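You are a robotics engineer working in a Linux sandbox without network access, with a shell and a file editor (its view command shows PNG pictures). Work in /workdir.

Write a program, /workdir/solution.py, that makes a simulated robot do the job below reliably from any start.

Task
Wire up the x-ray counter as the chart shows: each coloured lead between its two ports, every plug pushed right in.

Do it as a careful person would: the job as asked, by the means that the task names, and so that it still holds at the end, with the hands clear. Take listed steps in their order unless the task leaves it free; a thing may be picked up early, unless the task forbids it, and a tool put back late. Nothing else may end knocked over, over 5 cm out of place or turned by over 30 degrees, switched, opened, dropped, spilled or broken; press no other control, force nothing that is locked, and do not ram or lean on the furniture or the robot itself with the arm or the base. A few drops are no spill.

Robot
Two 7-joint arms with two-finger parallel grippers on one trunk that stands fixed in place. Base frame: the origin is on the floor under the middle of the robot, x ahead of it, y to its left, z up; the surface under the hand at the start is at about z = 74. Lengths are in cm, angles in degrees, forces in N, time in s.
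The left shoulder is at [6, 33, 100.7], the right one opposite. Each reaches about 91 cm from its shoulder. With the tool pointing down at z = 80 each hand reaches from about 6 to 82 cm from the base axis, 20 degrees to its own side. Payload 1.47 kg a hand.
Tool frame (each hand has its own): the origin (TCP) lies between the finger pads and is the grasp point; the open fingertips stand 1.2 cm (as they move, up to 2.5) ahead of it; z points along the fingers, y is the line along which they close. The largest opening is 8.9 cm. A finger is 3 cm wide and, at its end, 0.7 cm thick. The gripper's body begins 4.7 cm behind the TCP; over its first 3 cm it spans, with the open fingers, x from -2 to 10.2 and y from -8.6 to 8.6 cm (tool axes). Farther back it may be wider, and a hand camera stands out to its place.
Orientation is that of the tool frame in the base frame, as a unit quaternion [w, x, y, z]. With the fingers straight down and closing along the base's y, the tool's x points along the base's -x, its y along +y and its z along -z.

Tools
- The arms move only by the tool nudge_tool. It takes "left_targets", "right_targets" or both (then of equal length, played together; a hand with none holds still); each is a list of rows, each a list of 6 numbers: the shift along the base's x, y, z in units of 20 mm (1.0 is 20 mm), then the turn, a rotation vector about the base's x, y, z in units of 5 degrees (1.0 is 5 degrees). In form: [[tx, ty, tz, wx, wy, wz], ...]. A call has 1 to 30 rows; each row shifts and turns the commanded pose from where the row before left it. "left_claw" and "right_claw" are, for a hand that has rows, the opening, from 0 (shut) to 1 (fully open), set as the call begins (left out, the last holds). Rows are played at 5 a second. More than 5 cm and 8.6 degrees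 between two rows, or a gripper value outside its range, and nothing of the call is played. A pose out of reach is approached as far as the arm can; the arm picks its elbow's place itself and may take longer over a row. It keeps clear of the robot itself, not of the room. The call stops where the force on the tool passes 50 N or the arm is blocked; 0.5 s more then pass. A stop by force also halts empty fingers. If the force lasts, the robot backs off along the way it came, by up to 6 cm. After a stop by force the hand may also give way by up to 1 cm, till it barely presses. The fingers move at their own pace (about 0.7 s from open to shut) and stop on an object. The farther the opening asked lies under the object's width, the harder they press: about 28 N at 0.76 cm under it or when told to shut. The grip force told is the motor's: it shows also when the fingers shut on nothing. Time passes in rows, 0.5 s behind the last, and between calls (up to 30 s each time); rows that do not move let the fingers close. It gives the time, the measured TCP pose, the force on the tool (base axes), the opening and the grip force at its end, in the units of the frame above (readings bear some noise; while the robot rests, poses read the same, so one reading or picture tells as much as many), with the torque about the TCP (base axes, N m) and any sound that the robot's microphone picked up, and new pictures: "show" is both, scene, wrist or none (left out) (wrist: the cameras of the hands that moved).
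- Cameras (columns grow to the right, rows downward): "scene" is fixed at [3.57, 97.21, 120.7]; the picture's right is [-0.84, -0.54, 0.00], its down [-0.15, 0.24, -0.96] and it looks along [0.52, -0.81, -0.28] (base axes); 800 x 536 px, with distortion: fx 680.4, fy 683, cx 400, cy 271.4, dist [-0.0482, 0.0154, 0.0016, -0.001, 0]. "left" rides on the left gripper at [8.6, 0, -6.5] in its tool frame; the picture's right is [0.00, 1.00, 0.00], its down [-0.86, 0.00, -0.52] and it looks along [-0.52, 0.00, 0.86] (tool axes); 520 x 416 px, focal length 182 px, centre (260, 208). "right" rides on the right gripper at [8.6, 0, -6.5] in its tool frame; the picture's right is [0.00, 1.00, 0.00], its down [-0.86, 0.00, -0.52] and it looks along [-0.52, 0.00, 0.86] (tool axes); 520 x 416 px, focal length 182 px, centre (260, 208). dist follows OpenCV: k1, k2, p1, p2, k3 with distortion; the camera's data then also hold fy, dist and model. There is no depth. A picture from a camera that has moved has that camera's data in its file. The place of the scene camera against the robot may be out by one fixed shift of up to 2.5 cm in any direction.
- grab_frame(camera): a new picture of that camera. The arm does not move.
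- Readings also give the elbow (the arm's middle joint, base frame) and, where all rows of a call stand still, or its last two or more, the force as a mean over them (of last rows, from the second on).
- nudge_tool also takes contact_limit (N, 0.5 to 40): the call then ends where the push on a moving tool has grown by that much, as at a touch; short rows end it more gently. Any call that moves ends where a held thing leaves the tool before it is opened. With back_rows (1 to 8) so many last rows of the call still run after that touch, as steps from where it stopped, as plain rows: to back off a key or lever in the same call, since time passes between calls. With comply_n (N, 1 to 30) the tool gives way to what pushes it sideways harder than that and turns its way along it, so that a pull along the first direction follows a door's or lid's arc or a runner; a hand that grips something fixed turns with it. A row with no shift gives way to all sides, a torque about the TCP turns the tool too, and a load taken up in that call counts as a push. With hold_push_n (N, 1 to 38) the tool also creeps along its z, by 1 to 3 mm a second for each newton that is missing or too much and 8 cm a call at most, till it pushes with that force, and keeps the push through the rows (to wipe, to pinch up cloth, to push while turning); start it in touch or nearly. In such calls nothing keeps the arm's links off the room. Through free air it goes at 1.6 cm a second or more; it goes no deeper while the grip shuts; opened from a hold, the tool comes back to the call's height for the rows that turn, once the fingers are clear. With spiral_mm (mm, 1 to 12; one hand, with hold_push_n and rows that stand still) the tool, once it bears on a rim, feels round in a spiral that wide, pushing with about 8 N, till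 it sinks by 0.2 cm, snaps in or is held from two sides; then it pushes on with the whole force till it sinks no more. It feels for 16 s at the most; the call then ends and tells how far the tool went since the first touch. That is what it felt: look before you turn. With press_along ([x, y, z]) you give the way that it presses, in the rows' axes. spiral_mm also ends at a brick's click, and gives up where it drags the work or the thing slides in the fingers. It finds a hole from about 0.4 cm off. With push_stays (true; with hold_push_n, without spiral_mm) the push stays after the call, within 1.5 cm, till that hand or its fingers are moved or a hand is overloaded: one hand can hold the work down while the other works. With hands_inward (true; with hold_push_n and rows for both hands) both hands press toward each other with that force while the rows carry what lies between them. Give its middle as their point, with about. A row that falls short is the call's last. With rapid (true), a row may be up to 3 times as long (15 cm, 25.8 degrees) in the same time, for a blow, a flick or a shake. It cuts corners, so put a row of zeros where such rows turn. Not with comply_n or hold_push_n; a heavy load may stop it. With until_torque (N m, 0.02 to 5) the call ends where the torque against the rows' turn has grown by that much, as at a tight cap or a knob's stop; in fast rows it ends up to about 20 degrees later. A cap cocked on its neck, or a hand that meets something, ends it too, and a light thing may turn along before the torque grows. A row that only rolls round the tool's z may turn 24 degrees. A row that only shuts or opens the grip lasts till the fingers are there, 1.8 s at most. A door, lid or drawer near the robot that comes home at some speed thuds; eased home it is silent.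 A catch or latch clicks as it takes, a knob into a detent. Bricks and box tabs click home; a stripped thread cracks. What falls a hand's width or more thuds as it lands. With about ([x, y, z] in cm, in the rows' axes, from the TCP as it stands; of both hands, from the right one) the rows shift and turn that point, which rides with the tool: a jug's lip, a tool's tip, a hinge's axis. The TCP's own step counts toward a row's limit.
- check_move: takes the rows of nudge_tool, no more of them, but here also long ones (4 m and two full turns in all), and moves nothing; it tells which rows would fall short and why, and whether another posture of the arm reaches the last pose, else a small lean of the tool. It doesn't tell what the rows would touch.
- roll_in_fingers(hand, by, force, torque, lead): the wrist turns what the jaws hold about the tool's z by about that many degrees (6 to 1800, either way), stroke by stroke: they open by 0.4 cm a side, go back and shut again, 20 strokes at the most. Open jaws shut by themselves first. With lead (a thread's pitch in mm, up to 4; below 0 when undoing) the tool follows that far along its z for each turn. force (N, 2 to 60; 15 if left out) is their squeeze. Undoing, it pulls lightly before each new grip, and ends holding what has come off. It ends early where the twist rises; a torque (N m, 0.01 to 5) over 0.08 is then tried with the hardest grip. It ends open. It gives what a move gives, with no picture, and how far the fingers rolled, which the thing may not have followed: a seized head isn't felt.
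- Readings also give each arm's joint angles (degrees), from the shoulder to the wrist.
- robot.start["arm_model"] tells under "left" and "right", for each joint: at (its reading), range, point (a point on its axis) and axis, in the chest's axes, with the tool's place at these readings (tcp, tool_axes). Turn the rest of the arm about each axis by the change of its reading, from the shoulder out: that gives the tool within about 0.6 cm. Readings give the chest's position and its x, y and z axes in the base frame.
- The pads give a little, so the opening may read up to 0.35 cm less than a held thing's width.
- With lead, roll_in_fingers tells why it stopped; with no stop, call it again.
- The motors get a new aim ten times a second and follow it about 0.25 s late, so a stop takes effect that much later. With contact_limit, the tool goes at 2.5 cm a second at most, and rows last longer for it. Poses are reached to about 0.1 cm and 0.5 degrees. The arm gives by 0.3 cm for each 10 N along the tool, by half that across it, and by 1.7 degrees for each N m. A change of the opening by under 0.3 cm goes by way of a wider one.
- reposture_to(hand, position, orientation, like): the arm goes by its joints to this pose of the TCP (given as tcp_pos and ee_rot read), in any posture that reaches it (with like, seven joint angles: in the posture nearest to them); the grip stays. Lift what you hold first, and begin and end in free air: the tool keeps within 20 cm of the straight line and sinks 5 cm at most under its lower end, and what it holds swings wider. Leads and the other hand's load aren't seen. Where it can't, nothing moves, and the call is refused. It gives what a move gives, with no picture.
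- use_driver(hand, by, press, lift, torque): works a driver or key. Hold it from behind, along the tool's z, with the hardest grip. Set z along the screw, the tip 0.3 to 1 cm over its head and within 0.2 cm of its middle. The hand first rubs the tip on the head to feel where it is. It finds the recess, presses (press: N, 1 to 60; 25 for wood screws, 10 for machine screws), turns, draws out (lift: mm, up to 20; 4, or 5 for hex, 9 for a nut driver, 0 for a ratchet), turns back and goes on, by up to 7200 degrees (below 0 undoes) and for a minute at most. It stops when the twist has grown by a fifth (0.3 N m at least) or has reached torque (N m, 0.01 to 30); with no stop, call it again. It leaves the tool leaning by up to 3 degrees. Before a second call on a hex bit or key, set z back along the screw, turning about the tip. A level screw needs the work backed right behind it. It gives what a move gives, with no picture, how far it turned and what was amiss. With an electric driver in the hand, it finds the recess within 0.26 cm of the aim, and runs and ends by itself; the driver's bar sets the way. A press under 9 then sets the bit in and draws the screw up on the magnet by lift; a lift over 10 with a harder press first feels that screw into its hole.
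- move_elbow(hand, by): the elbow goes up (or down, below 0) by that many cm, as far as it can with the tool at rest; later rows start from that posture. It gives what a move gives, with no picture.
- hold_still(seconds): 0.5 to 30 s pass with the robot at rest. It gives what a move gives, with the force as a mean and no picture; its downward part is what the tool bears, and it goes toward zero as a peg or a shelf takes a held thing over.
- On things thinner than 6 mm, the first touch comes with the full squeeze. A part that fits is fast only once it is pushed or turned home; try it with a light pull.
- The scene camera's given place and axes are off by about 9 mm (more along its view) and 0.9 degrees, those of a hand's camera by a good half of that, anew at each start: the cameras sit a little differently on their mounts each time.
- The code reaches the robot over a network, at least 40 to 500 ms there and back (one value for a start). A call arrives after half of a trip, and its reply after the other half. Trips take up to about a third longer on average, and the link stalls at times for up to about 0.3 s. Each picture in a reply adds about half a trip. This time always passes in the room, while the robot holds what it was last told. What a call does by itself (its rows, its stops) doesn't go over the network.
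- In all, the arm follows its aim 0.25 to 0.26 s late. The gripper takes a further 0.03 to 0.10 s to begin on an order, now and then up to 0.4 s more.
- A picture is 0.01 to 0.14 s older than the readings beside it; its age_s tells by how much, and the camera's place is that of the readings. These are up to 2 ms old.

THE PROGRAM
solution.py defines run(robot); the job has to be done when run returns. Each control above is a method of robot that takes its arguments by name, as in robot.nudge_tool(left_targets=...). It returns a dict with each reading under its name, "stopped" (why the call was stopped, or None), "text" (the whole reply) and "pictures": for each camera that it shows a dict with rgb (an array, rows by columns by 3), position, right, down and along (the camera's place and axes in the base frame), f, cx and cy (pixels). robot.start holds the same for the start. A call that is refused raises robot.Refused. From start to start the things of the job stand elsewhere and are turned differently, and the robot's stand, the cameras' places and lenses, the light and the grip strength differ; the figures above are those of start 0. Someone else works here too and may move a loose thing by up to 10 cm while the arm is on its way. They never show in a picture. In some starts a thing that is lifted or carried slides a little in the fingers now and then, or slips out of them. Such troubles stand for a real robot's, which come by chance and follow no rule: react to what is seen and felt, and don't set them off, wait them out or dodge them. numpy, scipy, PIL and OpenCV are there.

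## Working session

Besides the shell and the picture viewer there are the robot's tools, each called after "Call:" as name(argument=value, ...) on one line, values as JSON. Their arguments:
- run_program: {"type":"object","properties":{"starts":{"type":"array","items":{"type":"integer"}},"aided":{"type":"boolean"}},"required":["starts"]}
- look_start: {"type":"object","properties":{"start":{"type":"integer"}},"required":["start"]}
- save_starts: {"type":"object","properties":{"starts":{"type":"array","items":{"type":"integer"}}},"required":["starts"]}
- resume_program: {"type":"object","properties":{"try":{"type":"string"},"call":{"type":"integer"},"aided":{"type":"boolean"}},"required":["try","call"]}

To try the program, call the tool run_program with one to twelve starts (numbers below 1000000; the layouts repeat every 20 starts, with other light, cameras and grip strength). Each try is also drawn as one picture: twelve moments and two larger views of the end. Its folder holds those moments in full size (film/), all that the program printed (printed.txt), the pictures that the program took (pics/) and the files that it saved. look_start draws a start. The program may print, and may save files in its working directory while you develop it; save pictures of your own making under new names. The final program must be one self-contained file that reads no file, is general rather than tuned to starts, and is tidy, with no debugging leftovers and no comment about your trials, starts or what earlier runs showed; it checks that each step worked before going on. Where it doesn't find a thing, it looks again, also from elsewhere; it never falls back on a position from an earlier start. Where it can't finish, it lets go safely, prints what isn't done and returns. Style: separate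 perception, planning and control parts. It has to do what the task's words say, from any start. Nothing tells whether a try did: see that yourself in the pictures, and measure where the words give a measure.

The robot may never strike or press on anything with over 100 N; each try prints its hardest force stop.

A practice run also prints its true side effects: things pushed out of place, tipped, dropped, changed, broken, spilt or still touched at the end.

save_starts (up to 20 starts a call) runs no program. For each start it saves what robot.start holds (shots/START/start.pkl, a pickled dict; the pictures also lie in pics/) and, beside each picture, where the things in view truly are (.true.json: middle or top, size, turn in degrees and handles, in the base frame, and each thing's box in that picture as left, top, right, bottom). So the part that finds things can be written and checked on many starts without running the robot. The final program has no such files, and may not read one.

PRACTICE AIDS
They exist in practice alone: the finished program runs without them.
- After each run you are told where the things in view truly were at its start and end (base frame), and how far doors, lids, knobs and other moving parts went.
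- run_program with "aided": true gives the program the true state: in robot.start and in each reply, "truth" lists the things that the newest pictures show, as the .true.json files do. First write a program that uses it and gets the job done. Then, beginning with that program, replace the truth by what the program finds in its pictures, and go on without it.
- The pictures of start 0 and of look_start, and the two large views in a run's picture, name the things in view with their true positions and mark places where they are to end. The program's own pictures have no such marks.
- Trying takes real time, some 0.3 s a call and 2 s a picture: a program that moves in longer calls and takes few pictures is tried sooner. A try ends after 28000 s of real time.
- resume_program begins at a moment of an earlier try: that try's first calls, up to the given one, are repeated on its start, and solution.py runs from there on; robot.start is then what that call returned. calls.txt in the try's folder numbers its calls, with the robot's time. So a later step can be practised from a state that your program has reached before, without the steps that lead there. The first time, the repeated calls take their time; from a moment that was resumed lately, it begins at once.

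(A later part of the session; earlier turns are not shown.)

```bash
cd /workdir && cat src/e_control.py
```

```text
# ----------------------------------------------------------------------------------------------
# Control: one arm
# ----------------------------------------------------------------------------------------------

STILL = [0.0] * 6
ASTRIDE = 0.85  # the opening that clears a plug's boot, but not its barrel
PLUG_HELD, CABLE_HELD = (1.15, 1.5), (0.05, 0.8)  # what the opening reads
ARM_STIFFNESS = 20.0  # N per cm, toward the panel
ARM_SAG = 0.25  # cm that the hand would sink for each cm of push toward the panel


class Hitch(Exception):
    """A step did not work; the job looks again and retries."""


def row_between(a, b):
    spin = Rotation.from_matrix(b.R @ a.R.T).as_rotvec(degrees=True)
    return [float(value) for value in (*(b.p - a.p) / 2.0, *spin / 5.0)]


class Arm:
    """Moves one hand and keeps its latest readings, its camera and its own measure of the rig."""

    def __init__(self, robot, hand):
        self.robot, self.hand = robot, hand
        self.reply = robot.start
        self.eye, self.linkage = Eye(robot.start, hand), Linkage(robot.start, hand)
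        self.rig = None
        self.load = None
        self.sounds = Counter()
        self.knocks = 0

    @property
    def pose(self):
        return tool_pose(self.reply, self.hand)

    @property
    def posture(self):
        return np.array(self.reply[self.hand + "_joint angles"], float)

    @property
    def opening(self):
        return float(self.reply[self.hand + "_gripper_width"])

    @property
    def force(self):
        return np.array(self.reply.get(self.hand + "_mean force", self.reply[self.hand + "_ft_force"]))

    @property
    def points(self):
        points = hand_points(round(self.opening * 4) / 4)
        return np.vstack([points, plug_points(self.load.colour, self.load.grip)]) if self.load else points

    def take(self, reply):
        self.reply = reply
        heard = " ".join(line for line in reply["text"].splitlines() if line.startswith("heard"))
        self.sounds.update(sound for sound in ("snap", "pop") if sound in heard)

    def play(self, rows, opening=None, look=False, **options):
        """Plays the rows. Returns why they were stopped, or None."""
        if opening is not None:
            options[self.hand + "_claw"] = float(np.clip(opening / FULL_OPENING, 0.0, 1.0))
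        for first in range(0, len(rows), 30):
            show = "wrist" if look and first + 30 >= len(rows) else "none"
            self.take(self.robot.nudge_tool(**{self.hand + "_targets": rows[first:first + 30]}, show=show, **options))
            if self.reply["stopped"]:
                break
        return self.reply["stopped"]

    def rows_along(self, waypoints, step):
        rows, last = [], self.pose
        for waypoint in waypoints:
            if np.abs(row_between(last, waypoint)).max() > 0.005:
                for pose in between(self.hand, last, waypoint, step, np.clip(2.4 * step, 3.0, 8.0)):
                    rows.append(row_between(last, pose))
                    last = pose
                rows.append(STILL)
        return rows + [STILL]

    def swing_for(self, *waypoints):
        return plan_swing(self.linkage, self.rig.crate, self.posture,
                          path_through(self.hand, self.pose, waypoints, 4.0, 10.0))

    def reposture(self, reading, posture):
        """Goes by the joints into this posture, with the tool where it was at that reading."""
        self.take(self.robot.reposture_to(hand=self.hand, position=reading[self.hand + "_tcp_pos"],
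                                          orientation=reading[self.hand + "_ee_rot"], like=list(map(float, posture))))
        if self.reply["stopped"]:
            self.knocks += 1
            raise Hitch(f"the {self.hand} arm was stopped")

    def swing(self, postures):
        """Swings the elbow, with the hand at rest in free air."""
        reading = self.reply
        for posture in postures:
            self.reposture(reading, posture)

    def move(self, *waypoints, step=4.0, opening=None, look=False):
        """Goes through free air; with `look`, returns the view from the last waypoint."""
        start = self.pose
        stopped = self.play(self.rows_along(waypoints, step) + [STILL] * look, opening, look)
        if stopped and ("blocked" in stopped or "limit" in stopped):
            self.knocks += 1
            self.back_off([start, *path_through(self.hand, start, waypoints, 2.0, 5.0)])
        if stopped:
            raise Hitch(f"the {self.hand} hand was {stopped.split(';')[0]}")
        if np.linalg.norm(self.pose.p - waypoints[-1].p) > 1.5:
            raise Hitch(f"the {self.hand} hand fell short of its goal")
        return ColourView(self.eye, self.reply) if look else None

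    def back_off(self, path):
        """Goes a few steps back along the path on which the arm has met something."""
        reached = int(np.argmin([np.linalg.norm(row_between(self.pose, pose)) for pose in path]))
        self.play(self.rows_along([path[max(0, reached - 4)]], 1.5))

    def line_up(self, goal, free_axis, tolerance=0.06):
        """Corrects the pose until it is right across `free_axis`; along it, less care is taken."""
        for _ in range(5):
            error = goal.p - self.pose.p
            along = error @ free_axis
            turned = 5.0 * np.linalg.norm(row_between(self.pose, goal)[3:])
            if np.linalg.norm(error - along * free_axis) < tolerance and abs(along) < 0.3 and turned < 1.0:
                break
            self.move(goal, step=1.5)
            tolerance += 0.015

    def feel_to(self, *waypoints, limit=4.0, step=0.3):
        """Goes slowly to the last waypoint or to the first touch. Returns whether it touched."""
        return bool(self.play(self.rows_along(waypoints, step), contact_limit=limit))

    def feel_down(self, goal):
        """Like feel_to, but goes on if the hand has stayed high without touching anything."""
        if not self.feel_to(goal) and self.pose.p[2] > goal.p[2] + 0.08:
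            self.feel_to(goal)

    def slide_to(self, goal):
        """Feels its way along the floor; after a touch it goes on a little higher."""
        for lift in (0.0, 0.08, 0.15):
            end = goal.shifted(lift * UP)
            if not self.feel_to(self.pose.shifted(UP * max(0.0, end.p[2] - self.pose.p[2])), end, step=0.4):
                break

    def push(self, way, force):
        """Pushes level along `way`, starting in touch or nearly."""
        self.play([STILL] * 12, hold_push_n=force, press_along=unit(way + ARM_SAG * UP).tolist())

    def ease_off(self, way):
        """Draws back until the hand barely pushes; in stages, so as not to end up pulling."""
        for _ in range(4):
            push = -self.force @ way
            if push < 5.5:
                break
            back = self.pose.shifted(-(way + ARM_SAG * UP) * 0.65 * push / ARM_STIFFNESS / 2)
            self.play([row_between(self.pose, back)] * 2 + [STILL] * 3)

    def set_opening(self, opening):
        self.play([STILL] * 2, opening)

    def let_go(self, opening=NARROW):
        self.load = None
        self.set_opening(opening)

    def set_down(self):
        """Lowers what the hand holds until it touches something, and lets go."""
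        if self.load:
            self.feel_to(self.pose.shifted(UP * (TABLE_Z + FINGER_TIP - self.pose.p[2])), limit=3.0, step=0.5)
        self.let_go(SLIM)


# ----------------------------------------------------------------------------------------------
# Control: what is known of the leads
# ----------------------------------------------------------------------------------------------

RIGHT_IN = 0.3  # a plug that shows farther out of its socket than this is pressed again
MOST_FUMBLES, MOST_RAKES = 2, 3


class Progress:
    """The chart's wiring, the plugs that are in their ports, and where the others lie."""

    def __init__(self):
        self.wiring = {}  # colour: its two ports, the left one first
        self.gaps = {}  # port with a plug in it: how far that plug last showed from right in
        self.fast = set()  # ports whose plugs are known to be right in
        self.loose = {colour: [] for colour in COLOURS}
        self.fumbles = Counter()  # by colour: failed grasps since the lead was last moved
        self.attempts, self.rakes = Counter(), Counter()  # by port

    def colour_of(self, port):
        return next(colour for colour, ports in self.wiring.items() if port in ports)

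    def filled(self, colour):
        return [port for port in self.wiring[colour] if port in self.gaps]

    def empty(self, colour):
        return [port for port in self.wiring[colour] if port not in self.gaps]

    def unfinished(self):
        return [(colour, port) for colour, ports in self.wiring.items() for port in ports if port not in self.fast]

    def lost(self):
        return [colour for colour in COLOURS if len(self.loose[colour]) < len(self.empty(colour))]

    def is_awkward(self, colour):
        """Whether a plug of this lead cannot be grasped as it lies."""
        return self.fumbles[colour] >= MOST_FUMBLES

    def forget(self, colour, plug):
        self.loose[colour] = [other for other in self.loose[colour] if other is not plug]

    def note_ports(self, view, rig):
        for colour, ports in self.wiring.items():
            for port in (port for port in ports if shows_port(view, rig.port(port))):
                gap = plug_gap(view, colour, rig.port(port))
                if gap is None or gap > RIGHT_IN:
                    self.fast.discard(port)
                if gap is None:
                    self.gaps.pop(port, None)
                else:
                    self.gaps[port] = gap

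    def note_plugs(self, view, rig, colour):
        """Updates the places of this colour's loose plugs, and returns those that are in view."""
        count = len(self.empty(colour))
        seen = find_loose_plugs(view, rig, colour, self.filled(colour))[:count] if count else []
        for plug in seen:
            nearest = min(self.loose[colour], key=lambda other: np.linalg.norm(other.p - plug.p), default=None)
            if nearest is not None and np.linalg.norm(nearest.p - plug.p) < 15.0:
                self.forget(colour, nearest)
        self.loose[colour] = (seen + self.loose[colour])[:count]
        return seen

    def note_all(self, view, rig):
        self.note_ports(view, rig)
        for colour in COLOURS:
            self.note_plugs(view, rig, colour)

    def errands(self, rig):
        return [errand for colour, ports in self.wiring.items()
                for errand in list_errands(rig, colour, ports, self.empty(colour), self.loose[colour])]


# ----------------------------------------------------------------------------------------------
# Control: the job
# ----------------------------------------------------------------------------------------------

MOST_STEPS, MOST_ATTEMPTS, MOST_DRAGS, MOST_SEARCHES, MOST_KNOCKS = 70, 12, 6, 5, 4
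PUSH_FORCE, PRESS_FORCE, TUG_FORCE = 20.0, 22.0, 2.5


class Job:
    def __init__(self, robot):
        self.robot = robot
        self.troubles = (Hitch, robot.Refused, ValueError)  # the last: a fit that breaks down on a poor picture
        self.arms = {hand: Arm(robot, hand) for hand in HANDS}
        self.arm = self.arms["left"]  # the one at work
        self.progress = Progress()
        self.drags = self.searches = 0

    # Moving about

    def room(self, arm):
        return Room(arm.rig, self.progress.gaps, arm.linkage)

    def travel(self, arm, goal, *onward, later=(), look=False, opening=None):
        """Takes the hand over the leads and round the units to the goal, then straight onward.

        The arm gets a posture that also suits the poses which it is to reach `later`.
        """
        room = self.room(arm)
        if arm.pose.p[2] < arm.rig.board_z + TRAVEL_HEIGHT - 0.5:
            arm.move(rise_pose(room, arm.pose, arm.points), step=2.0)

        def plan():
            waypoints = plan_route(room, arm.pose, goal, arm.points) + list(onward)
            return waypoints, arm.swing_for(*waypoints, *later)

        route, postures = plan()
        if not arm.load and (postures is None or is_flipped(arm.posture)):
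            self.unwind(arm)
            route, postures = plan()
        if postures is None:
            raise Hitch(f"the {arm.hand} elbow has no room on that way")
        arm.swing(postures)
        return arm.move(*route, step=2.5 if arm.load else 4.0, look=look, opening=opening)

    def unwind(self, arm):
        """Lifts the empty hand well over the units, and takes the arm back to how it stood at the start."""
        high = Pose(arm.rig.crate.to_outer([-12.0, arm.rig.y_of(arm.pose), 26.0]), arm.pose.R)
        arm.move(*plan_route(self.room(arm), arm.pose, high, arm.points))
        arm.reposture(self.robot.start, self.robot.start[arm.hand + "_joint angles"])

    def descend(self, arm, goal, **options):
        """Travels to a low pose by way of the place above it."""
        return self.travel(arm, rise_pose(self.room(arm), goal, arm.points), goal, **options)

    def park(self, arm, work_y):
        goal = parking_pose(arm.hand, arm.rig.crate, work_y)
        if np.linalg.norm(goal.p - arm.pose.p) > 3.0:
            self.travel(arm, goal, opening=NARROW)

    def take_turn(self, hand, *ys):
        """Parks the other hand clear of these places along the crate, and returns this one's arm."""
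        self.park(self.arms[other_hand(hand)], min(ys) if hand == "left" else max(ys))
        self.arm = self.arms[hand]
        return self.arm

    # Looking

    def find_rig(self):
        """Finds the board, from other places too if need be, and has each hand survey it."""
        views = [View(arm.eye, self.robot.start) for arm in self.arms.values()]
        for shift in ([-6.0, 5.0, 0.0], [6.0, 8.0, 3.0], [0.0, 0.0, 0.0]):
            crate = find_board(views)
            for arm in self.arms.values():
                arm.rig = Rig({"crate": crate, "detector": crate @ level_pose(0, DETECTOR_Y, 0, 0)})
            try:
                self.survey(self.take_turn("right", 0.0), 0.0)
                self.survey(self.take_turn("left", 13.0), 13.0)
                return
            except self.troubles as trouble:
                print(f"Looking again: {trouble}.")
            views = [self.travel(arm, tool_pose(self.robot.start, hand).shifted(shift), look=True)
                     for hand, arm in self.arms.items()]
        raise Hitch("the counter was not found")

    def survey(self, arm, y):
        """Finds both units, and calibrates this hand's camera on their sockets."""
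        view = self.travel(arm, survey_poses(arm.eye, arm.rig.crate, y)[0], look=True, opening=NARROW)
        crate = find_unit(view, ports_of("crate"), arm.rig.crate)
        detector = crate and find_unit(view, ports_of("detector"), crate[0] @ level_pose(0, DETECTOR_Y, 0, 0))
        if not detector:
            raise Hitch("the sockets were not found")
< truncated lines 336-415 >
...loose plug from above, from the side and from close by.

        Returns its pose, the grasp for it and the view from above.
        """
        room = self.room(arm)
        above = self.need(plug_view_pose(room, arm.eye, expected), colour, "look at")
        top = self.travel(arm, above, look=True, opening=NARROW)
        self.progress.forget(colour, expected)
        seen = self.progress.note_plugs(top, arm.rig, colour)
        flat = min(seen, key=lambda other: np.linalg.norm(other.p - expected.p), default=None)
        if flat is None or np.linalg.norm(flat.p - expected.p) > 6.0 or abs(wrap(flat.yaw - expected.yaw)) > 45.0:
            raise Hitch(f"the {colour} plug is not where it was")
        self.progress.forget(colour, flat)
        views = [top]

        def refit(view):
            views.append(view)
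            plug = fit_loose_plug(views, colour, flat, arm.rig.floor_z(barrel_middle(flat)))
            if plug is None:
                raise Hitch(f"the views of the {colour} plug do not agree")
            return plug, self.need(plan_grasp(room, colour, plug, top), colour, "grasp")

        beside = self.need(plug_view_pose(room, arm.eye, flat, top), colour, "look at")
        _, grasp = refit(self.travel(arm, beside, look=True))
        close = self.descend(arm, grasp.lifted(3.0), later=[grasp.tool], look=True, opening=grasp.opening)
        return *refit(close), top

    def reach_round(self, arm, grasp):
        """Brings the open fingers beside the plug: from above, or from its front along the floor."""
        if grasp.parting:
            landed, opened = grasp.parting
            arm.move(landed.shifted(3.0 * UP), landed.shifted(1.0 * UP), step=1.5, opening=0.0)
            arm.line_up(landed.shifted(1.0 * UP), UP, 0.15)
            arm.feel_down(landed)
            arm.set_opening(grasp.opening)
            arm.slide_to(opened)
            arm.slide_to(grasp.tool)
        else:
            arm.move(grasp.lifted(1.3), step=1.5, opening=grasp.opening)
            arm.line_up(grasp.lifted(1.3), UP, 0.12)
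        if arm.opening < grasp.opening - 0.5:
            arm.knocks += 1
            raise Hitch(f"the {arm.hand} fingers do not open")
        arm.feel_down(grasp.tool)

    def pick_up(self, arm, colour, expected):
        """Grasps a loose plug and lifts it."""
        plug, grasp, view = self.measure_plug(arm, colour, expected)
        self.progress.fumbles[colour] += 1
        self.reach_round(arm, grasp)
        if Grip.between(arm.pose, plug).bite < LEAST_BITE:
            raise Hitch(f"the fingers met something beside the {colour} plug")
        arm.set_opening(0.0)
        if not within(arm.opening, PLUG_HELD):
            arm.set_opening(grasp.opening)
            raise Hitch(f"the fingers did not shut on the {colour} plug alone")
        self.progress.fumbles[colour] = 0
        arm.load = Load(colour, Grip.between(arm.pose, plug), plug, view)
        arm.move(grasp.lifted(2.0), step=1.0)

    def put_down(self, arm, y):
        """Lays the held plug on a free spot near this y and lets go.

        Where it can, the hand keeps low: a cable that is lifted turns over and rolls its far plug aside.
        """
        room, tethers = self.room(arm), [arm.rig.port(port) for port in self.progress.filled(arm.load.colour)]
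        goal = plan_resting_place(room, arm.load, y, tethers) @ arm.load.grip.tool_in_plug
        above = goal.shifted(1.5 * UP)
        if is_open_way(room, arm.pose, above, arm.points) and arm.swing_for(above) == []:
            arm.move(above, step=1.2)
        else:
            self.descend(arm, above)
        arm.feel_to(goal.shifted(-0.2 * UP), limit=3.0)
        arm.let_go(SLIM)

    def put_back(self, arm):
        """Empties the hand: a plug that it still holds goes back to where it lay."""
        if arm.load and arm.opening > CABLE_HELD[0]:
            self.put_down(arm, arm.rig.y_of(arm.load.origin))
        elif arm.load or arm.opening < SLIM - 0.3:
            arm.let_go(SLIM)

    def drag(self, errand, shift):
        """Draws a whole lead along the board by one of its plugs."""
        arm = self.take_turn(errand.hand, errand.plug_y, errand.plug_y + shift)
        middle = np.mean([arm.rig.y_of(plug) for plug in self.progress.loose[errand.colour]])
        self.pick_up(arm, errand.colour, errand.plug)
        self.progress.loose[errand.colour] = []
        self.put_down(arm, errand.plug_y + shift)
        self.look_over(arm, middle + shift)

    def haul(self, colour, end):
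        """Takes a lead by its cable, near this loose end, and lays that end in the open."""
        self.progress.fumbles[colour] = 0
        y = self.arm.rig.crate.to_local(end)[1]
        arm = self.arms[nearer_hand(y)]

        def plan(view):
            poses = plan_haul(self.room(arm), view, colour, find_cable(view, arm.rig, colour), end)
            if poses is None:
                raise Hitch(f"there is no room to pinch the {colour} cable")
            return poses

        pinch, _ = plan(self.look_over(arm, y, -14.0))
        pinch, release = plan(self.descend(arm, pinch.shifted(5.0 * UP), look=True, opening=SLIM))
        way = [pinch.shifted(5.0 * UP), release.shifted(5.0 * UP), release]
        self.descend(arm, way[0], later=[pinch, *way])
        arm.feel_down(pinch)
        arm.set_opening(0.0)
        if not within(arm.opening, CABLE_HELD):
            raise Hitch(f"the fingers did not shut on the {colour} cable alone")
        self.progress.loose[colour] = []
        arm.feel_to(*way, limit=8.0, step=0.8)
        arm.let_go(SLIM)
        self.look_over(arm, y)

    def rake(self, errand):
        """Draws a plug out from the panels with the shut fingers."""
        arm = self.arms[raking_hand([arm.linkage for arm in self.arms.values()], self.arm.rig.crate, errand.plug)]
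        view = self.look_over(arm, errand.plug_y)
        plug = min(self.progress.loose[errand.colour], default=errand.plug,
                   key=lambda other: np.linalg.norm(other.p - errand.plug.p))
        poses = plan_rake(self.room(arm), view, errand.colour, plug)
        if poses is None:
            self.progress.rakes[errand.port] = MOST_RAKES
            return
        above, behind, out = poses
        self.descend(arm, above, later=[behind, out], opening=0.0)
        arm.line_up(above, behind.R[:, 2], 0.12)
        arm.feel_down(behind)
        arm.feel_to(out, limit=8.0, step=0.5)
        self.progress.fumbles[errand.colour] = 0
        self.look_over(arm, errand.plug_y)

    # Plugging in

    def line_up_with_port(self, arm, port):
        """Brings the held plug's pin close in front of the socket. Returns the socket's pose."""
        colour, grip, expected = arm.load.colour, arm.load.grip, arm.rig.port(port)
        near, *beside = sighting_poses(arm.eye, expected, grip, PIN_LENGTH[colour] + 2.0)
        view = self.descend(arm, near, later=[plugging_pose(expected, grip, 0.0)], look=True)
        allowed = 0.14 + 0.04 * self.progress.attempts[port]  # a picture may mislead, and the pin can be felt in
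        if not within(arm.opening, PLUG_HELD) or plug_slip(view, colour, grip) > allowed:
            raise Hitch(f"the {colour} plug has slid in the fingers")
        while (shift := port_shift(view, arm.rig, port, 0.8)) is None:
            if not beside:
                raise Hitch(f"{port} is not where it was")
            view = arm.move(beside.pop(), step=1.0, look=True)
        arm.rig.shift_owner(port, shift)
        socket = arm.rig.port(port)
        arm.line_up(plugging_pose(socket, grip, PIN_LENGTH[colour] + 0.6), socket.axis)
        return socket

    def plug_in(self, arm, port):
        """Feels the held plug's pin into the socket, pushes it home and lets go."""
        socket = self.line_up_with_port(arm, port)
        colour, home, start = arm.load.colour, plugging_pose(socket, arm.load.grip, 0.0), arm.pose

        def entered():
            gap = (home.p - arm.pose.p) @ socket.axis
            return gap < PIN_LENGTH[colour] - 0.2 and within(arm.opening, PLUG_HELD)

        arm.sounds["snap"] = 0
        arm.feel_to(home, step=0.15)
        if not entered() and within(arm.opening, PLUG_HELD):
            arm.play([STILL] * 5, hold_push_n=10.0, spiral_mm=6.0, press_along=socket.axis.tolist())
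        if not entered():
            arm.ease_off(socket.axis)
            arm.move(start.shifted(-1.5 * socket.axis), step=1.0)
            raise Hitch(f"the {colour} plug did not find its way into {port}")
        arm.push(socket.axis, PUSH_FORCE)
        self.leave_port(arm, port, felt_home=False)

    def press_home(self, port):
        """Presses a plug that is in its socket by the back of its barrel, where it cannot slip."""
        y = self.arm.rig.y_of(self.arm.rig.port(port))
        arm = self.take_turn(self.arm.hand if within(y, PLUGGING_RANGE[self.arm.hand]) else nearer_hand(y), y)
        socket = arm.rig.port(port)
        home, behind = pressing_pose(socket, 0.0), pressing_pose(socket, max(self.progress.gaps[port], 0.0) + 0.6)
        self.descend(arm, behind.shifted(2.5 * UP), later=[behind, home], opening=NARROW)
        arm.feel_to(behind)
        arm.line_up(behind, socket.axis, 0.1)
        arm.set_opening(ASTRIDE)
        arm.sounds["snap"] = 0
        arm.feel_to(home, step=0.15)
        arm.push(socket.axis, PRESS_FORCE)
        self.leave_port(arm, port, felt_home=(home.p - arm.pose.p) @ socket.axis < RIGHT_IN)

    def leave_port(self, arm, port, felt_home):
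        """Lets go of a plug in its socket, and looks whether all plugs are right in.

        A plug that has just snapped in shows where the panel now is: the units give a little when pushed.
        If it was tugged since, or seems to stand out even slightly, it will be pressed once more.
        """
        socket, snapped = arm.rig.port(port), arm.sounds["snap"] > 0
        arm.ease_off(socket.axis)
        tugged = arm.force @ socket.axis > TUG_FORCE
        arm.let_go()
        self.progress.gaps[port] = 0.0
        behind = arm.pose.shifted(-1.5 * socket.axis)
        arm.move(behind, behind.shifted(3.0 * UP), step=1.0)
        view = self.overview(arm, 0.5 * arm.rig.y_of(socket) + 4.5 + 4.0 * SIDE[arm.hand])
        gap = plug_gap(view, self.progress.colour_of(port), socket) or 0.0
        if felt_home or (snapped and not tugged and gap < RIGHT_IN / 2):
            self.progress.fast.add(port)
        if snapped and abs(gap) < 2 * RIGHT_IN:
            arm.rig.shift_owner(port, -gap * socket.axis)
        self.progress.note_all(view, arm.rig)

    def connect(self, errand):
        """Plugs one end in, or, if this hand's hold does not suit that, lays it ready for a new grasp."""
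        arm = self.take_turn(errand.hand, errand.plug_y, errand.port_y)
        self.pick_up(arm, errand.colour, errand.plug)
        in_range = within(errand.port_y, PLUGGING_RANGE[arm.hand])
        if in_range and arm.load.grip.suits_plugging:
            self.plug_in(arm, errand.port)
        else:
            y = errand.plug_y if in_range else float(np.clip(errand.plug_y, -16.0, 27.0))
            self.put_down(arm, y)
            self.look_over(arm, y)

    # The whole job

    def step(self):
        """Does the next piece of work. Returns False if there is none."""
        progress, rig = self.progress, self.arm.rig
        if sum(arm.sounds.pop("pop", 0) for arm in self.arms.values()):
            progress.fast.clear()
        for port in progress.gaps:
            if port not in progress.fast and progress.attempts[port] < MOST_ATTEMPTS:
                progress.attempts[port] += 1
                self.press_home(port)
                return True
        if progress.lost() and self.searches < MOST_SEARCHES:
            self.search()
            return True
        errands = [errand for errand in progress.errands(rig) if progress.attempts[errand.port] < MOST_ATTEMPTS]
        if not errands:
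            return False
        for errand in errands:
            if is_cornered(rig, errand.plug) and progress.rakes[errand.port] < MOST_RAKES:
                progress.rakes[errand.port] += 1
                self.rake(errand)
                return True
        drag = plan_drag(errands, self.room(self.arm).hanging_ys)
        if drag and self.drags < MOST_DRAGS and not progress.is_awkward(drag[0].colour):
            self.drags += 1
            self.drag(*drag)
            return True
        errand = next_errand(errands, progress.attempts, self.arm.hand)
        progress.attempts[errand.port] += 1
        if progress.is_awkward(errand.colour) or progress.attempts[errand.port] % 4 == 0:
            self.haul(errand.colour, barrel_middle(errand.plug))
        else:
            self.connect(errand)
        return True

    def recover(self):
        """Frees the hand after a hitch, and looks at how things stand now."""
        arm = self.arm
        try:
            self.put_back(arm)
            y = arm.rig.y_of(arm.pose)
            self.refind_units(arm)
            self.look_over(arm, y)
        except self.troubles as trouble:
            print(f"Letting go: {trouble}.")
            arm.set_down()

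    def wire_up(self):
        """Works until nothing is left to do, and a last look at all ports confirms that."""
        self.find_rig()
        self.progress.wiring = self.read_wiring()
        checked = False
        for _ in range(MOST_STEPS):
            if sum(arm.knocks for arm in self.arms.values()) >= MOST_KNOCKS:
                raise Hitch("the arms keep meeting something")
            try:
                if self.step():
                    checked = False
                elif checked:
                    return
                else:
                    for y in (22.0, -2.0):
                        self.look_over(self.arms[nearer_hand(y)], y)
                    checked = True
            except self.troubles as trouble:
                print(f"Trying again: {trouble}.")
                self.recover()

    def withdraw(self):
        """Leaves both hands empty and clear of the leads."""
        for arm in (self.arm, self.arms[other_hand(self.arm.hand)]):
            try:
                if arm.rig is not None:
                    self.put_back(arm)
                    self.park(arm, 9.0)
            except self.troubles as trouble:
                print(f"The {arm.hand} hand is not parked: {trouble}.")
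                arm.set_down()

    def report(self):
        if not self.progress.wiring:
            print("Not done: no lead is plugged in.")
        elif not self.progress.unfinished():
            print("Done: all four leads are right in their ports.")
        for colour, port in self.progress.unfinished():
            print(f"Not done: the {colour} lead is not right in {port}.")


def run(robot):
    job = Job(robot)
    try:
        job.wire_up()
    except job.troubles as trouble:
        print(f"Giving up: {trouble}.")
    finally:
        job.withdraw()
        job.report()
```

Call:
run_program(starts=[136,137,138,139,140,141,142,143,144,145,146,147])

```text
start 136: the program ran to its end; ended at 648 s after 239 calls; force stops 0; side effects: none; picture: runs/019_start136/film.png
truly, at the start (base frame, cm): red lead middle [44.1, 13.4, 75.1]; red plug middle [44.0, 34.7, 75.5], turned 1.0 degrees; red plug middle [44.3, -7.9, 75.5], turned 1.0 degrees; green lead middle [36.8, 6.4, 75.1]; green plug middle [36.6, 36.1, 75.5], turned 2.0 degrees; green plug middle [37.0, -23.4, 75.5], turned 1.0 degrees; blue lead middle [47.9, 0.4, 75.1]; blue plug middle [47.8, 18.7, 75.5], turned 1.0 degrees; blue plug middle [48.1, -17.8, 75.5], turned 1.0 degrees; yellow lead middle [40.5, 3.4, 75.1]; yellow plug middle [40.4, 21.7, 75.5], turned -180.0 degrees; yellow plug middle [40.6, -14.9, 75.5], turned 1.0 degrees; module crate middle [60.4, -2.5, 82.8], turned -90.0 degrees
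truly, at the end (base frame, cm): red lead middle [42.4, 18.3, 77.7]; red plug middle [53.6, 25.1, 79.8], turned 91.0 degrees; red plug middle [53.6, 10.2, 79.8], turned -88.0 degrees; green lead middle [41.1, 14.7, 76.9]; green plug middle [52.5, 29.7, 79.8], turned -88.0 degrees; green plug middle [52.7, -4.7, 79.8], turned 96.0 degrees; blue lead middle [43.8, -1.5, 77.3]; blue plug middle [52.6, 3.8, 79.8], turned -88.0 degrees; blue plug middle [52.7, -8.9, 79.8], turned 94.0 degrees; yellow lead middle [43.6, -6.1, 77.7]; yellow plug middle [52.6, -0.4, 79.8], turned -89.0 degrees; yellow plug middle [52.7, -13.2, 79.8], turned 127.0 degrees; point detector middle [61.1, 27.5, 80.1], turned -89.0 degrees; module crate middle [60.6, -2.5, 82.8], turned -90.0 degrees; counter board middle [51.1, 6.5, 75.4], turned -90.0 degrees
Trying again: the red plug is not where it was.
Done: all four leads are right in their ports.

start 137: the program ran to its end; ended at 626 s after 229 calls; force stops 0; side effects: none; picture: runs/019_start137/film.png
truly, at the start (base frame, cm): red lead middle [39.7, 14.0, 75.1]; red plug middle [39.7, 35.3, 75.5], turned 0.0 degrees; red plug middle [39.7, -7.3, 75.5], turned 0.0 degrees; green lead middle [32.3, 7.0, 75.1]; green plug middle [32.3, 36.8, 75.5], turned 1.0 degrees; green plug middle [32.3, -22.8, 75.5], turned 0.0 degrees; blue lead middle [43.4, 1.0, 75.1]; blue plug middle [43.4, 19.3, 75.5], turned 0.0 degrees; blue plug middle [43.4, -17.3, 75.5], turned 0.0 degrees; yellow lead middle [36.0, 4.0, 75.1]; yellow plug middle [36.0, 22.3, 75.5], turned 180.0 degrees; yellow plug middle [36.0, -14.3, 75.5], turned 0.0 degrees; point detector middle [56.5, 28.0, 80.1], turned -90.0 degrees; module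 crate middle [55.9, -2.0, 82.8], turned -90.0 degrees; counter board middle [46.5, 7.0, 75.4], turned -90.0 degrees
truly, at the end (base frame, cm): red lead middle [37.8, 18.8, 77.7]; red plug middle [49.2, 25.7, 79.8], turned -90.0 degrees; red plug middle [49.1, 10.8, 79.8], turned -90.0 degrees; green lead middle [36.8, 15.3, 76.9]; green plug middle [48.1, 30.3, 79.8], turned -87.0 degrees; green plug middle [48.1, -4.1, 79.8], turned 110.0 degrees; blue lead middle [39.2, -1.1, 77.3]; blue plug middle [48.1, 4.4, 79.8], turned -90.0 degrees; blue plug middle [48.1, -8.3, 79.8], turned 94.0 degrees; yellow lead middle [39.0, -5.4, 77.7]; yellow plug middle [48.1, 0.2, 79.8], turned -86.0 degrees; yellow plug middle [48.1, -12.6, 79.8], turned 96.0 degrees; point detector middle [56.7, 28.0, 80.1], turned -90.0 degrees; module crate middle [56.0, -2.0, 82.8], turned -90.0 degrees; counter board middle [46.6, 7.0, 75.4], turned -90.0 degrees
Done: all four leads are right in their ports.

start 138: the program ran to its end; ended at 695 s after 264 calls; force stops 0; side effects: none; picture: runs/019_start138/film.png
truly, at the start (base frame, cm): red lead middle [34.7, 4.0, 75.1]; red plug middle [34.7, 25.3, 75.5], turned 0.0 degrees; red plug middle [34.7, -17.3, 75.5], turned 0.0 degrees; green lead middle [27.3, -3.0, 75.1]; green plug middle [27.3, 26.8, 75.5], turned 1.0 degrees; green plug middle [27.3, -32.8, 75.5], turned 0.0 degrees; blue lead middle [38.4, -9.0, 75.1]; blue plug middle [38.4, 9.3, 75.5], turned 0.0 degrees; blue plug middle [38.4, -27.3, 75.5], turned 0.0 degrees; yellow lead middle [31.0, -6.0, 75.1]; yellow plug middle [31.0, 12.3, 75.5], turned 180.0 degrees; yellow plug middle [31.0, -24.3, 75.5], turned 0.0 degrees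; point detector middle [51.5, 18.0, 80.1], turned -90.0 degrees; module crate middle [50.9, -12.0, 82.8], turned -90.0 degrees; counter board middle [41.5, -3.0, 75.4], turned -90.0 degrees
truly, at the end (base frame, cm): red lead middle [36.6, 11.2, 78.4]; red plug middle [44.3, 15.7, 79.8], turned 86.0 degrees; red plug middle [44.1, 0.7, 79.8], turned -87.0 degrees; green lead middle [31.2, 5.0, 76.9]; green plug middle [43.2, 20.3, 79.8], turned -90.0 degrees; green plug middle [43.1, -14.1, 79.8], turned -94.0 degrees; blue lead middle [34.2, -10.9, 77.3]; blue plug middle [43.1, -5.6, 79.8], turned -89.0 degrees; blue plug middle [43.1, -18.4, 79.8], turned 96.0 degrees; yellow lead middle [34.1, -15.4, 77.7]; yellow plug middle [43.1, -9.8, 79.8], turned -89.0 degrees; yellow plug middle [43.1, -22.7, 79.8], turned 94.0 degrees; point detector middle [51.8, 18.0, 80.1], turned -90.0 degrees; module crate middle [51.0, -12.0, 82.8], turned -90.0 degrees; counter board middle [41.6, -3.0, 75.4], turned -90.0 degrees
Done: all four leads are right in their ports.

start 139: the program ran to its end; ended at 685 s after 245 calls; force stops 0; side effects: none; picture: runs/019_start139/film.png
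truly, at the start (base frame, cm): red lead middle [39.7, 14.0, 75.1]; red plug middle [39.7, 35.3, 75.5], turned 0.0 degrees; red plug middle [39.7, -7.3, 75.5], turned 0.0 degrees; green lead middle [32.3, 7.0, 75.1]; green plug middle [32.3, 36.8, 75.5], turned 1.0 degrees; green plug middle [32.3, -22.8, 75.5], turned 0.0 degrees; blue lead middle [43.4, 1.0, 75.1]; blue plug middle [43.4, 19.3, 75.5], turned 0.0 degrees; blue plug middle [43.4, -17.3, 75.5], turned 0.0 degrees; yellow lead middle [36.0, 4.0, 75.1]; yellow plug middle [36.0, 22.3, 75.5], turned 180.0 degrees; yellow plug middle [36.0, -14.3, 75.5], turned 0.0 degrees; point detector middle [56.5, 28.0, 80.1], turned -90.0 degrees; module crate middle [55.9, -2.0, 82.8], turned -90.0 degrees; counter board middle [46.5, 7.0, 75.4], turned -90.0 degrees
truly, at the end (base frame, cm): red lead middle [38.0, 18.7, 77.9]; red plug middle [49.2, 25.7, 79.8], turned 90.0 degrees; red plug middle [49.1, 10.8, 79.8], turned 84.0 degrees; green lead middle [36.5, 15.4, 76.9]; green plug middle [48.2, 30.3, 79.8], turned -95.0 degrees; green plug middle [48.1, -4.1, 79.8], turned 120.0 degrees; blue lead middle [39.1, -1.1, 77.3]; blue plug middle [48.1, 4.4, 79.8], turned -86.0 degrees; blue plug middle [48.1, -8.3, 79.8], turned 94.0 degrees; yellow lead middle [39.0, -5.3, 77.7]; yellow plug middle [48.1, 0.2, 79.8], turned -89.0 degrees; yellow plug middle [48.1, -12.6, 79.8], turned 107.0 degrees; point detector middle [56.7, 28.0, 80.1], turned -90.0 degrees; module crate middle [56.0, -2.0, 82.8], turned -90.0 degrees; counter board middle [46.6, 7.0, 75.4], turned -90.0 degrees
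Done: all four leads are right in their ports.

start 140: the program ran to its end; ended at 638 s after 222 calls; force stops 0; side effects: none; picture: runs/019_start140/film.png
truly, at the start (base frame, cm): red lead middle [39.4, 8.3, 75.1]; red plug middle [38.8, 29.6, 75.5], turned 2.0 degrees; red plug middle [39.9, -13.0, 75.5], turned 2.0 degrees; green lead middle [32.1, 1.1, 75.1]; green plug middle [31.4, 30.9, 75.5], turned 3.0 degrees; green plug middle [32.9, -28.7, 75.5], turned 2.0 degrees; blue lead middle [43.4, -4.6, 75.1]; blue plug middle [42.9, 13.6, 75.5], turned 2.0 degrees; blue plug middle [43.8, -22.9, 75.5], turned 2.0 degrees; yellow lead middle [35.9, -1.8, 75.1]; yellow plug middle [35.5, 16.5, 75.5], turned -179.0 degrees; yellow plug middle [36.4, -20.1, 75.5], turned 2.0 degrees; point detector middle [55.8, 22.7, 80.1], turned -89.0 degrees; module crate middle [56.0, -7.3, 82.8], turned -89.0 degrees; counter board middle [46.3, 1.4, 75.4], turned -89.0 degrees
truly, at the end (base frame, cm): red lead middle [37.5, 12.8, 77.9]; red plug middle [48.6, 20.1, 79.8], turned -88.0 degrees; red plug middle [48.9, 5.2, 79.8], turned -88.0 degrees; green lead middle [36.1, 9.4, 76.9]; green plug middle [47.5, 24.6, 79.8], turned -83.0 degrees; green plug middle [48.2, -9.7, 79.8], turned 99.0 degrees; blue lead middle [39.2, -6.7, 77.3]; blue plug middle [47.9, -1.2, 79.8], turned -90.0 degrees; blue plug middle [48.3, -13.9, 79.8], turned 96.0 degrees; yellow lead middle [39.2, -11.1, 77.6]; yellow plug middle [48.1, -5.4, 79.8], turned -83.0 degrees; yellow plug middle [48.4, -18.2, 79.8], turned 99.0 degrees; point detector middle [56.1, 22.6, 80.1], turned -88.0 degrees; module crate middle [56.1, -7.3, 82.8], turned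 -89.0 degrees; counter board middle [46.4, 1.4, 75.4], turned -89.0 degrees
Done: all four leads are right in their ports.

start 141: the program ran to its end; ended at 778 s after 249 calls; force stops 0; side effects: none; picture: runs/019_start141/film.png
truly, at the start (base frame, cm): red lead middle [38.8, 8.4, 75.1]; red plug middle [38.7, 29.7, 75.5], turned 1.0 degrees; red plug middle [39.0, -12.9, 75.5], turned 1.0 degrees; green lead middle [31.5, 1.3, 75.1]; green plug middle [31.3, 31.1, 75.5], turned 2.0 degrees; green plug middle [31.7, -28.4, 75.5], turned 1.0 degrees; blue lead middle [42.6, -4.6, 75.1]; blue plug middle [42.5, 13.7, 75.5], turned 1.0 degrees; blue plug middle [42.8, -22.9, 75.5], turned 1.0 degrees; yellow lead middle [35.3, -1.7, 75.1]; yellow plug middle [35.1, 16.6, 75.5], turned -180.0 degrees; yellow plug middle [35.4, -19.9, 75.5], turned 1.0 degrees; module crate middle [55.2, -7.5, 82.8], turned -90.0 degrees; point detector middle [55.6, 22.5, 80.1], turned -90.0 degrees; counter board middle [45.7, 1.4, 75.4], turned -90.0 degrees
truly, at the end (base frame, cm): red lead middle [37.0, 13.2, 77.5]; red plug middle [48.3, 20.1, 79.8], turned -90.0 degrees; red plug middle [48.3, 5.2, 79.8], turned -90.0 degrees; green lead middle [36.5, 10.2, 77.0]; green plug middle [47.2, 24.7, 79.8], turned 92.0 degrees; green plug middle [47.3, -9.7, 79.8], turned -87.0 degrees; blue lead middle [38.5, -6.8, 77.4]; blue plug middle [47.3, -1.2, 79.8], turned -89.0 degrees; blue plug middle [47.4, -13.9, 79.8], turned 94.0 degrees; yellow lead middle [37.9, -11.7, 78.1]; yellow plug middle [47.3, -5.4, 79.8], turned -87.0 degrees; yellow plug middle [47.4, -18.2, 79.8], turned 100.0 degrees; point detector middle [55.8, 22.5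, 80.1], turned -89.0 degrees; module crate middle [55.3, -7.5, 82.8], turned -90.0 degrees; counter board middle [45.8, 1.4, 75.4], turned -90.0 degrees; wiring chart middle [77.4, 37.6, 87.3], turned -93.0 degrees
Trying again: there is no room to grasp the green plug.
Trying again: the blue plug has slid in the fingers.
Done: all four leads are right in their ports.

start 142: the program ran to its end; ended at 690 s after 258 calls; force stops 0; side effects: none; picture: runs/019_start142/film.png
truly, at the start (base frame, cm): red lead middle [34.7, 9.0, 75.1]; red plug middle [34.7, 30.3, 75.5], turned 0.0 degrees; red plug middle [34.7, -12.3, 75.5], turned 0.0 degrees; green lead middle [27.3, 2.0, 75.1]; green plug middle [27.3, 31.8, 75.5], turned 1.0 degrees; green plug middle [27.3, -27.8, 75.5], turned 0.0 degrees; blue lead middle [38.4, -4.0, 75.1]; blue plug middle [38.4, 14.3, 75.5], turned 0.0 degrees; blue plug middle [38.4, -22.3, 75.5], turned 0.0 degrees; yellow lead middle [31.0, -1.0, 75.1]; yellow plug middle [31.0, 17.3, 75.5], turned 180.0 degrees; yellow plug middle [31.0, -19.3, 75.5], turned 0.0 degrees; point detector middle [51.5, 23.0, 80.1], turned -90.0 degrees; module crate middle [50.9, -7.0, 82.8], turned -90.0 degrees; counter board middle [41.5, 2.0, 75.4], turned -90.0 degrees
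truly, at the end (base frame, cm): red lead middle [32.9, 13.8, 77.9]; red plug middle [44.2, 20.8, 79.8], turned 90.0 degrees; red plug middle [44.0, 5.8, 79.8], turned 89.0 degrees; green lead middle [31.6, 10.0, 76.8]; green plug middle [43.2, 25.4, 79.8], turned -86.0 degrees; green plug middle [43.1, -9.1, 79.8], turned 119.0 degrees; blue lead middle [34.2, -6.1, 77.3]; blue plug middle [43.1, -0.6, 79.8], turned -89.0 degrees; blue plug middle [43.1, -13.3, 79.8], turned 95.0 degrees; yellow lead middle [34.0, -10.4, 77.6]; yellow plug middle [43.1, -4.8, 79.8], turned -87.0 degrees; yellow plug middle [43.1, -17.6, 79.8], turned 92.0 degrees; point detector middle [51.7, 23.0, 80.1], turned -90.0 degrees; module crate middle [51.0, -7.0, 82.8], turned -90.0 degrees; counter board middle [41.6, 2.0, 75.4], turned -90.0 degrees
Trying again: the red plug is not where it was.
Trying again: the fingers met something beside the red plug.
Done: all four leads are right in their ports.

start 143: the program ran to its end; ended at 646 s after 238 calls; force stops 0; side effects: none; picture: runs/019_start143/film.png
truly, at the start (base frame, cm): red lead middle [39.7, 9.0, 75.1]; red plug middle [39.7, 30.3, 75.5], turned 0.0 degrees; red plug middle [39.7, -12.3, 75.5], turned 0.0 degrees; green lead middle [32.3, 2.0, 75.1]; green plug middle [32.3, 31.8, 75.5], turned 1.0 degrees; green plug middle [32.3, -27.8, 75.5], turned 0.0 degrees; blue lead middle [43.4, -4.0, 75.1]; blue plug middle [43.4, 14.3, 75.5], turned 0.0 degrees; blue plug middle [43.4, -22.3, 75.5], turned 0.0 degrees; yellow lead middle [36.0, -1.0, 75.1]; yellow plug middle [36.0, 17.3, 75.5], turned 180.0 degrees; yellow plug middle [36.0, -19.3, 75.5], turned 0.0 degrees; point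 detector middle [56.5, 23.0, 80.1], turned -90.0 degrees; module crate middle [55.9, -7.0, 82.8], turned -90.0 degrees; counter board middle [46.5, 2.0, 75.4], turned -90.0 degrees
truly, at the end (base frame, cm): red lead middle [37.9, 14.0, 77.6]; red plug middle [49.1, 20.7, 79.8], turned -90.0 degrees; red plug middle [49.1, 5.8, 79.8], turned -90.0 degrees; green lead middle [36.9, 10.4, 77.0]; green plug middle [48.1, 25.3, 79.9], turned -100.0 degrees; green plug middle [48.1, -9.1, 79.8], turned -100.0 degrees; blue lead middle [39.2, -6.1, 77.3]; blue plug middle [48.1, -0.6, 79.8], turned -89.0 degrees; blue plug middle [48.1, -13.3, 79.7], turned 110.0 degrees; yellow lead middle [39.0, -10.4, 77.7]; yellow plug middle [48.1, -4.8, 79.8], turned -88.0 degrees; yellow plug middle [48.1, -17.6, 79.8], turned 119.0 degrees; point detector middle [56.6, 23.0, 80.1], turned -90.0 degrees; module crate middle [56.0, -7.0, 82.8], turned -90.0 degrees; counter board middle [46.6, 2.0, 75.4], turned -90.0 degrees; wiring chart middle [78.2, 34.5, 87.3], turned -92.0 degrees
Done: all four leads are right in their ports.

start 144: the program ran to its end; ended at 673 s after 234 calls; force stops 0; side effects: none; picture: runs/019_start144/film.png
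truly, at the start (base frame, cm): red lead middle [44.7, 4.0, 75.1]; red plug middle [44.7, 25.3, 75.5], turned 0.0 degrees; red plug middle [44.7, -17.3, 75.5], turned 0.0 degrees; green lead middle [37.3, -3.0, 75.1]; green plug middle [37.3, 26.8, 75.5], turned 1.0 degrees; green plug middle [37.3, -32.8, 75.5], turned 0.0 degrees; blue lead middle [48.4, -9.0, 75.1]; blue plug middle [48.4, 9.3, 75.5], turned 0.0 degrees; blue plug middle [48.4, -27.3, 75.5], turned 0.0 degrees; yellow lead middle [41.0, -6.0, 75.1]; yellow plug middle [41.0, 12.3, 75.5], turned 180.0 degrees; yellow plug middle [41.0, -24.3, 75.5], turned 0.0 degrees; module crate middle [60.9, -12.0, 82.8], turned -90.0 degrees; counter board middle [51.5, -3.0, 75.4], turned -90.0 degrees
truly, at the end (base frame, cm): red lead middle [43.0, 9.0, 77.5]; red plug middle [54.2, 15.6, 79.8], turned -90.0 degrees; red plug middle [54.1, 0.8, 79.8], turned -90.0 degrees; green lead middle [41.7, 5.2, 76.7]; green plug middle [53.2, 20.2, 79.8], turned -80.0 degrees; green plug middle [53.1, -14.1, 79.8], turned 96.0 degrees; blue lead middle [44.3, -11.0, 77.2]; blue plug middle [53.1, -5.6, 79.8], turned -89.0 degrees; blue plug middle [53.1, -18.3, 79.8], turned -166.0 degrees; yellow lead middle [44.1, -15.3, 77.6]; yellow plug middle [53.1, -9.8, 79.8], turned -89.0 degrees; yellow plug middle [53.1, -22.6, 79.8], turned 100.0 degrees; point detector middle [61.7, 18.0, 80.1], turned -90.0 degrees; module crate middle [61.0, -12.0, 82.8], turned -90.0 degrees; counter board middle [51.6, -3.0, 75.4], turned -90.0 degrees
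Done: all four leads are right in their ports.

start 145: the program ran to its end; ended at 661 s after 232 calls; force stops 0; side effects: none; picture: runs/019_start145/film.png
truly, at the start (base frame, cm): red lead middle [39.7, 14.0, 75.1]; red plug middle [39.7, 35.3, 75.5], turned 0.0 degrees; red plug middle [39.7, -7.3, 75.5], turned 0.0 degrees; green lead middle [32.3, 7.0, 75.1]; green plug middle [32.3, 36.8, 75.5], turned 1.0 degrees; green plug middle [32.3, -22.8, 75.5], turned 0.0 degrees; blue lead middle [43.4, 1.0, 75.1]; blue plug middle [43.4, 19.3, 75.5], turned 0.0 degrees; blue plug middle [43.4, -17.3, 75.5], turned 0.0 degrees; yellow lead middle [36.0, 4.0, 75.1]; yellow plug middle [36.0, 22.3, 75.5], turned 180.0 degrees; yellow plug middle [36.0, -14.3, 75.5], turned 0.0 degrees; module crate middle [55.9, -2.0, 82.8], turned -90.0 degrees; point detector middle [56.5, 28.0, 80.1], turned -90.0 degrees
truly, at the end (base frame, cm): red lead middle [37.9, 18.7, 77.9]; red plug middle [49.2, 25.6, 79.8], turned -89.0 degrees; red plug middle [49.1, 10.8, 79.8], turned -89.0 degrees; green lead middle [36.6, 14.9, 76.9]; green plug middle [48.2, 30.2, 79.8], turned -101.0 degrees; green plug middle [48.1, -4.1, 79.8], turned -149.0 degrees; blue lead middle [39.2, -0.8, 77.3]; blue plug middle [48.1, 4.4, 79.8], turned -87.0 degrees; blue plug middle [48.1, -8.3, 79.8], turned 99.0 degrees; yellow lead middle [39.1, -5.3, 77.7]; yellow plug middle [48.1, 0.2, 79.8], turned -89.0 degrees; yellow plug middle [48.1, -12.6, 79.8], turned 138.0 degrees; point detector middle [56.7, 28.0, 80.1], turned -90.0 degrees; module crate middle [56.0, -2.0, 82.8], turned -90.0 degrees; counter board middle [46.6, 7.0, 75.4], turned -90.0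 degrees; wiring chart middle [78.7, 42.2, 87.3], turned -91.0 degrees
Trying again: the red plug is not where it was.
Done: all four leads are right in their ports.

start 146: the program ran to its end; ended at 622 s after 224 calls; force stops 0; side effects: none; picture: runs/019_start146/film.png
truly, at the start (base frame, cm): red lead middle [34.7, 9.0, 75.1]; red plug middle [34.7, 30.3, 75.5], turned 0.0 degrees; red plug middle [34.7, -12.3, 75.5], turned 0.0 degrees; green lead middle [27.3, 2.0, 75.1]; green plug middle [27.3, 31.8, 75.5], turned 1.0 degrees; green plug middle [27.3, -27.8, 75.5], turned 0.0 degrees; blue lead middle [38.4, -4.0, 75.1]; blue plug middle [38.4, 14.3, 75.5], turned 0.0 degrees; blue plug middle [38.4, -22.3, 75.5], turned 0.0 degrees; yellow lead middle [31.0, -1.0, 75.1]; yellow plug middle [31.0, 17.3, 75.5], turned 180.0 degrees; yellow plug middle [31.0, -19.3, 75.5], turned 0.0 degrees; module crate middle [50.9, -7.0, 82.8], turned -90.0 degrees; point detector middle [51.5, 23.0, 80.1], turned -90.0 degrees; counter board middle [41.5, 2.0, 75.4], turned -90.0 degrees
truly, at the end (base frame, cm): red lead middle [33.0, 13.7, 77.9]; red plug middle [44.3, 20.7, 79.8], turned 90.0 degrees; red plug middle [44.1, 5.8, 79.8], turned 89.0 degrees; green lead middle [31.5, 10.1, 76.8]; green plug middle [43.2, 25.3, 79.8], turned -88.0 degrees; green plug middle [43.1, -9.1, 79.8], turned 108.0 degrees; blue lead middle [34.3, -5.7, 77.3]; blue plug middle [43.1, -0.6, 79.8], turned -74.0 degrees; blue plug middle [43.1, -13.3, 79.8], turned 99.0 degrees; yellow lead middle [34.1, -10.4, 77.7]; yellow plug middle [43.1, -4.8, 79.8], turned -89.0 degrees; yellow plug middle [43.1, -17.6, 79.8], turned -96.0 degrees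; point detector middle [51.8, 23.0, 80.1], turned -90.0 degrees; module crate middle [51.0, -7.0, 82.8], turned -90.0 degrees; counter board middle [41.6, 2.0, 75.4], turned -90.0 degrees
Done: all four leads are right in their ports.

start 147: the program ran to its end; ended at 627 s after 223 calls; force stops 0; side effects: none; picture: runs/019_start147/film.png
truly, at the start (base frame, cm): red lead middle [36.0, 8.2, 75.1]; red plug middle [34.9, 29.4, 75.5], turned 3.0 degrees; red plug middle [37.1, -13.1, 75.5], turned 3.0 degrees; green lead middle [29.0, 0.8, 75.1]; green plug middle [27.5, 30.5, 75.5], turned 5.0 degrees; green plug middle [30.5, -29.0, 75.5], turned 3.0 degrees; blue lead middle [40.4, -4.6, 75.1]; blue plug middle [39.4, 13.6, 75.5], turned 3.0 degrees; blue plug middle [41.3, -22.9, 75.5], turned 3.0 degrees; yellow lead middle [32.9, -2.0, 75.1]; yellow plug middle [31.9, 16.2, 75.5], turned -177.0 degrees; yellow plug middle [33.8, -20.3, 75.5], turned 3.0 degrees; module crate middle [53.0, -7.0, 82.8], turned -87.0 degrees; point detector middle [52.1, 23.0, 80.1], turned -87.0 degrees; counter board middle [43.2, 1.5, 75.4], turned -87.0 degrees
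truly, at the end (base frame, cm): red lead middle [34.0, 13.1, 77.5]; red plug middle [45.0, 20.4, 79.8], turned -87.0 degrees; red plug middle [45.6, 5.4, 79.8], turned -88.0 degrees; green lead middle [33.0, 9.2, 76.9]; green plug middle [43.7, 24.9, 79.8], turned -88.0 degrees; green plug middle [45.3, -9.5, 79.8], turned 112.0 degrees; blue lead middle [36.3, -6.6, 77.3]; blue plug middle [44.9, -1.0, 79.8], turned -46.0 degrees; blue plug middle [45.5, -13.7, 79.8], turned 95.0 degrees; yellow lead middle [36.4, -11.3, 77.7]; yellow plug middle [45.1, -5.2, 79.8], turned -87.0 degrees; yellow plug middle [45.8, -18.0, 79.8], turned 111.0 degrees; point detector middle [52.3, 23.1, 80.1], turned -87.0 degrees; module crate middle [53.1, -7.0, 82.8], turned -87.0 degrees; counter board middle [43.2, 1.5, 75.4], turned -87.0 degrees
Done: all four leads are right in their ports.
```

```bash
cd /workdir && ls runs/019_start136 && cat runs/019_start136/printed.txt | head -20; ls runs/019_start136/film | head -30
```

```text
calls.txt
film
film.png
pics
printed.txt
solution.py
Trying again: the red plug is not where it was.
Done: all four leads are right in their ports.
00_0s.png
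01_24s.png
02_58s.png
03_92s.png
04_121s.png
05_159s.png
06_203s.png
07_262s.png
08_326s.png
09_431s.png
10_539s.png
11_648s.png
```

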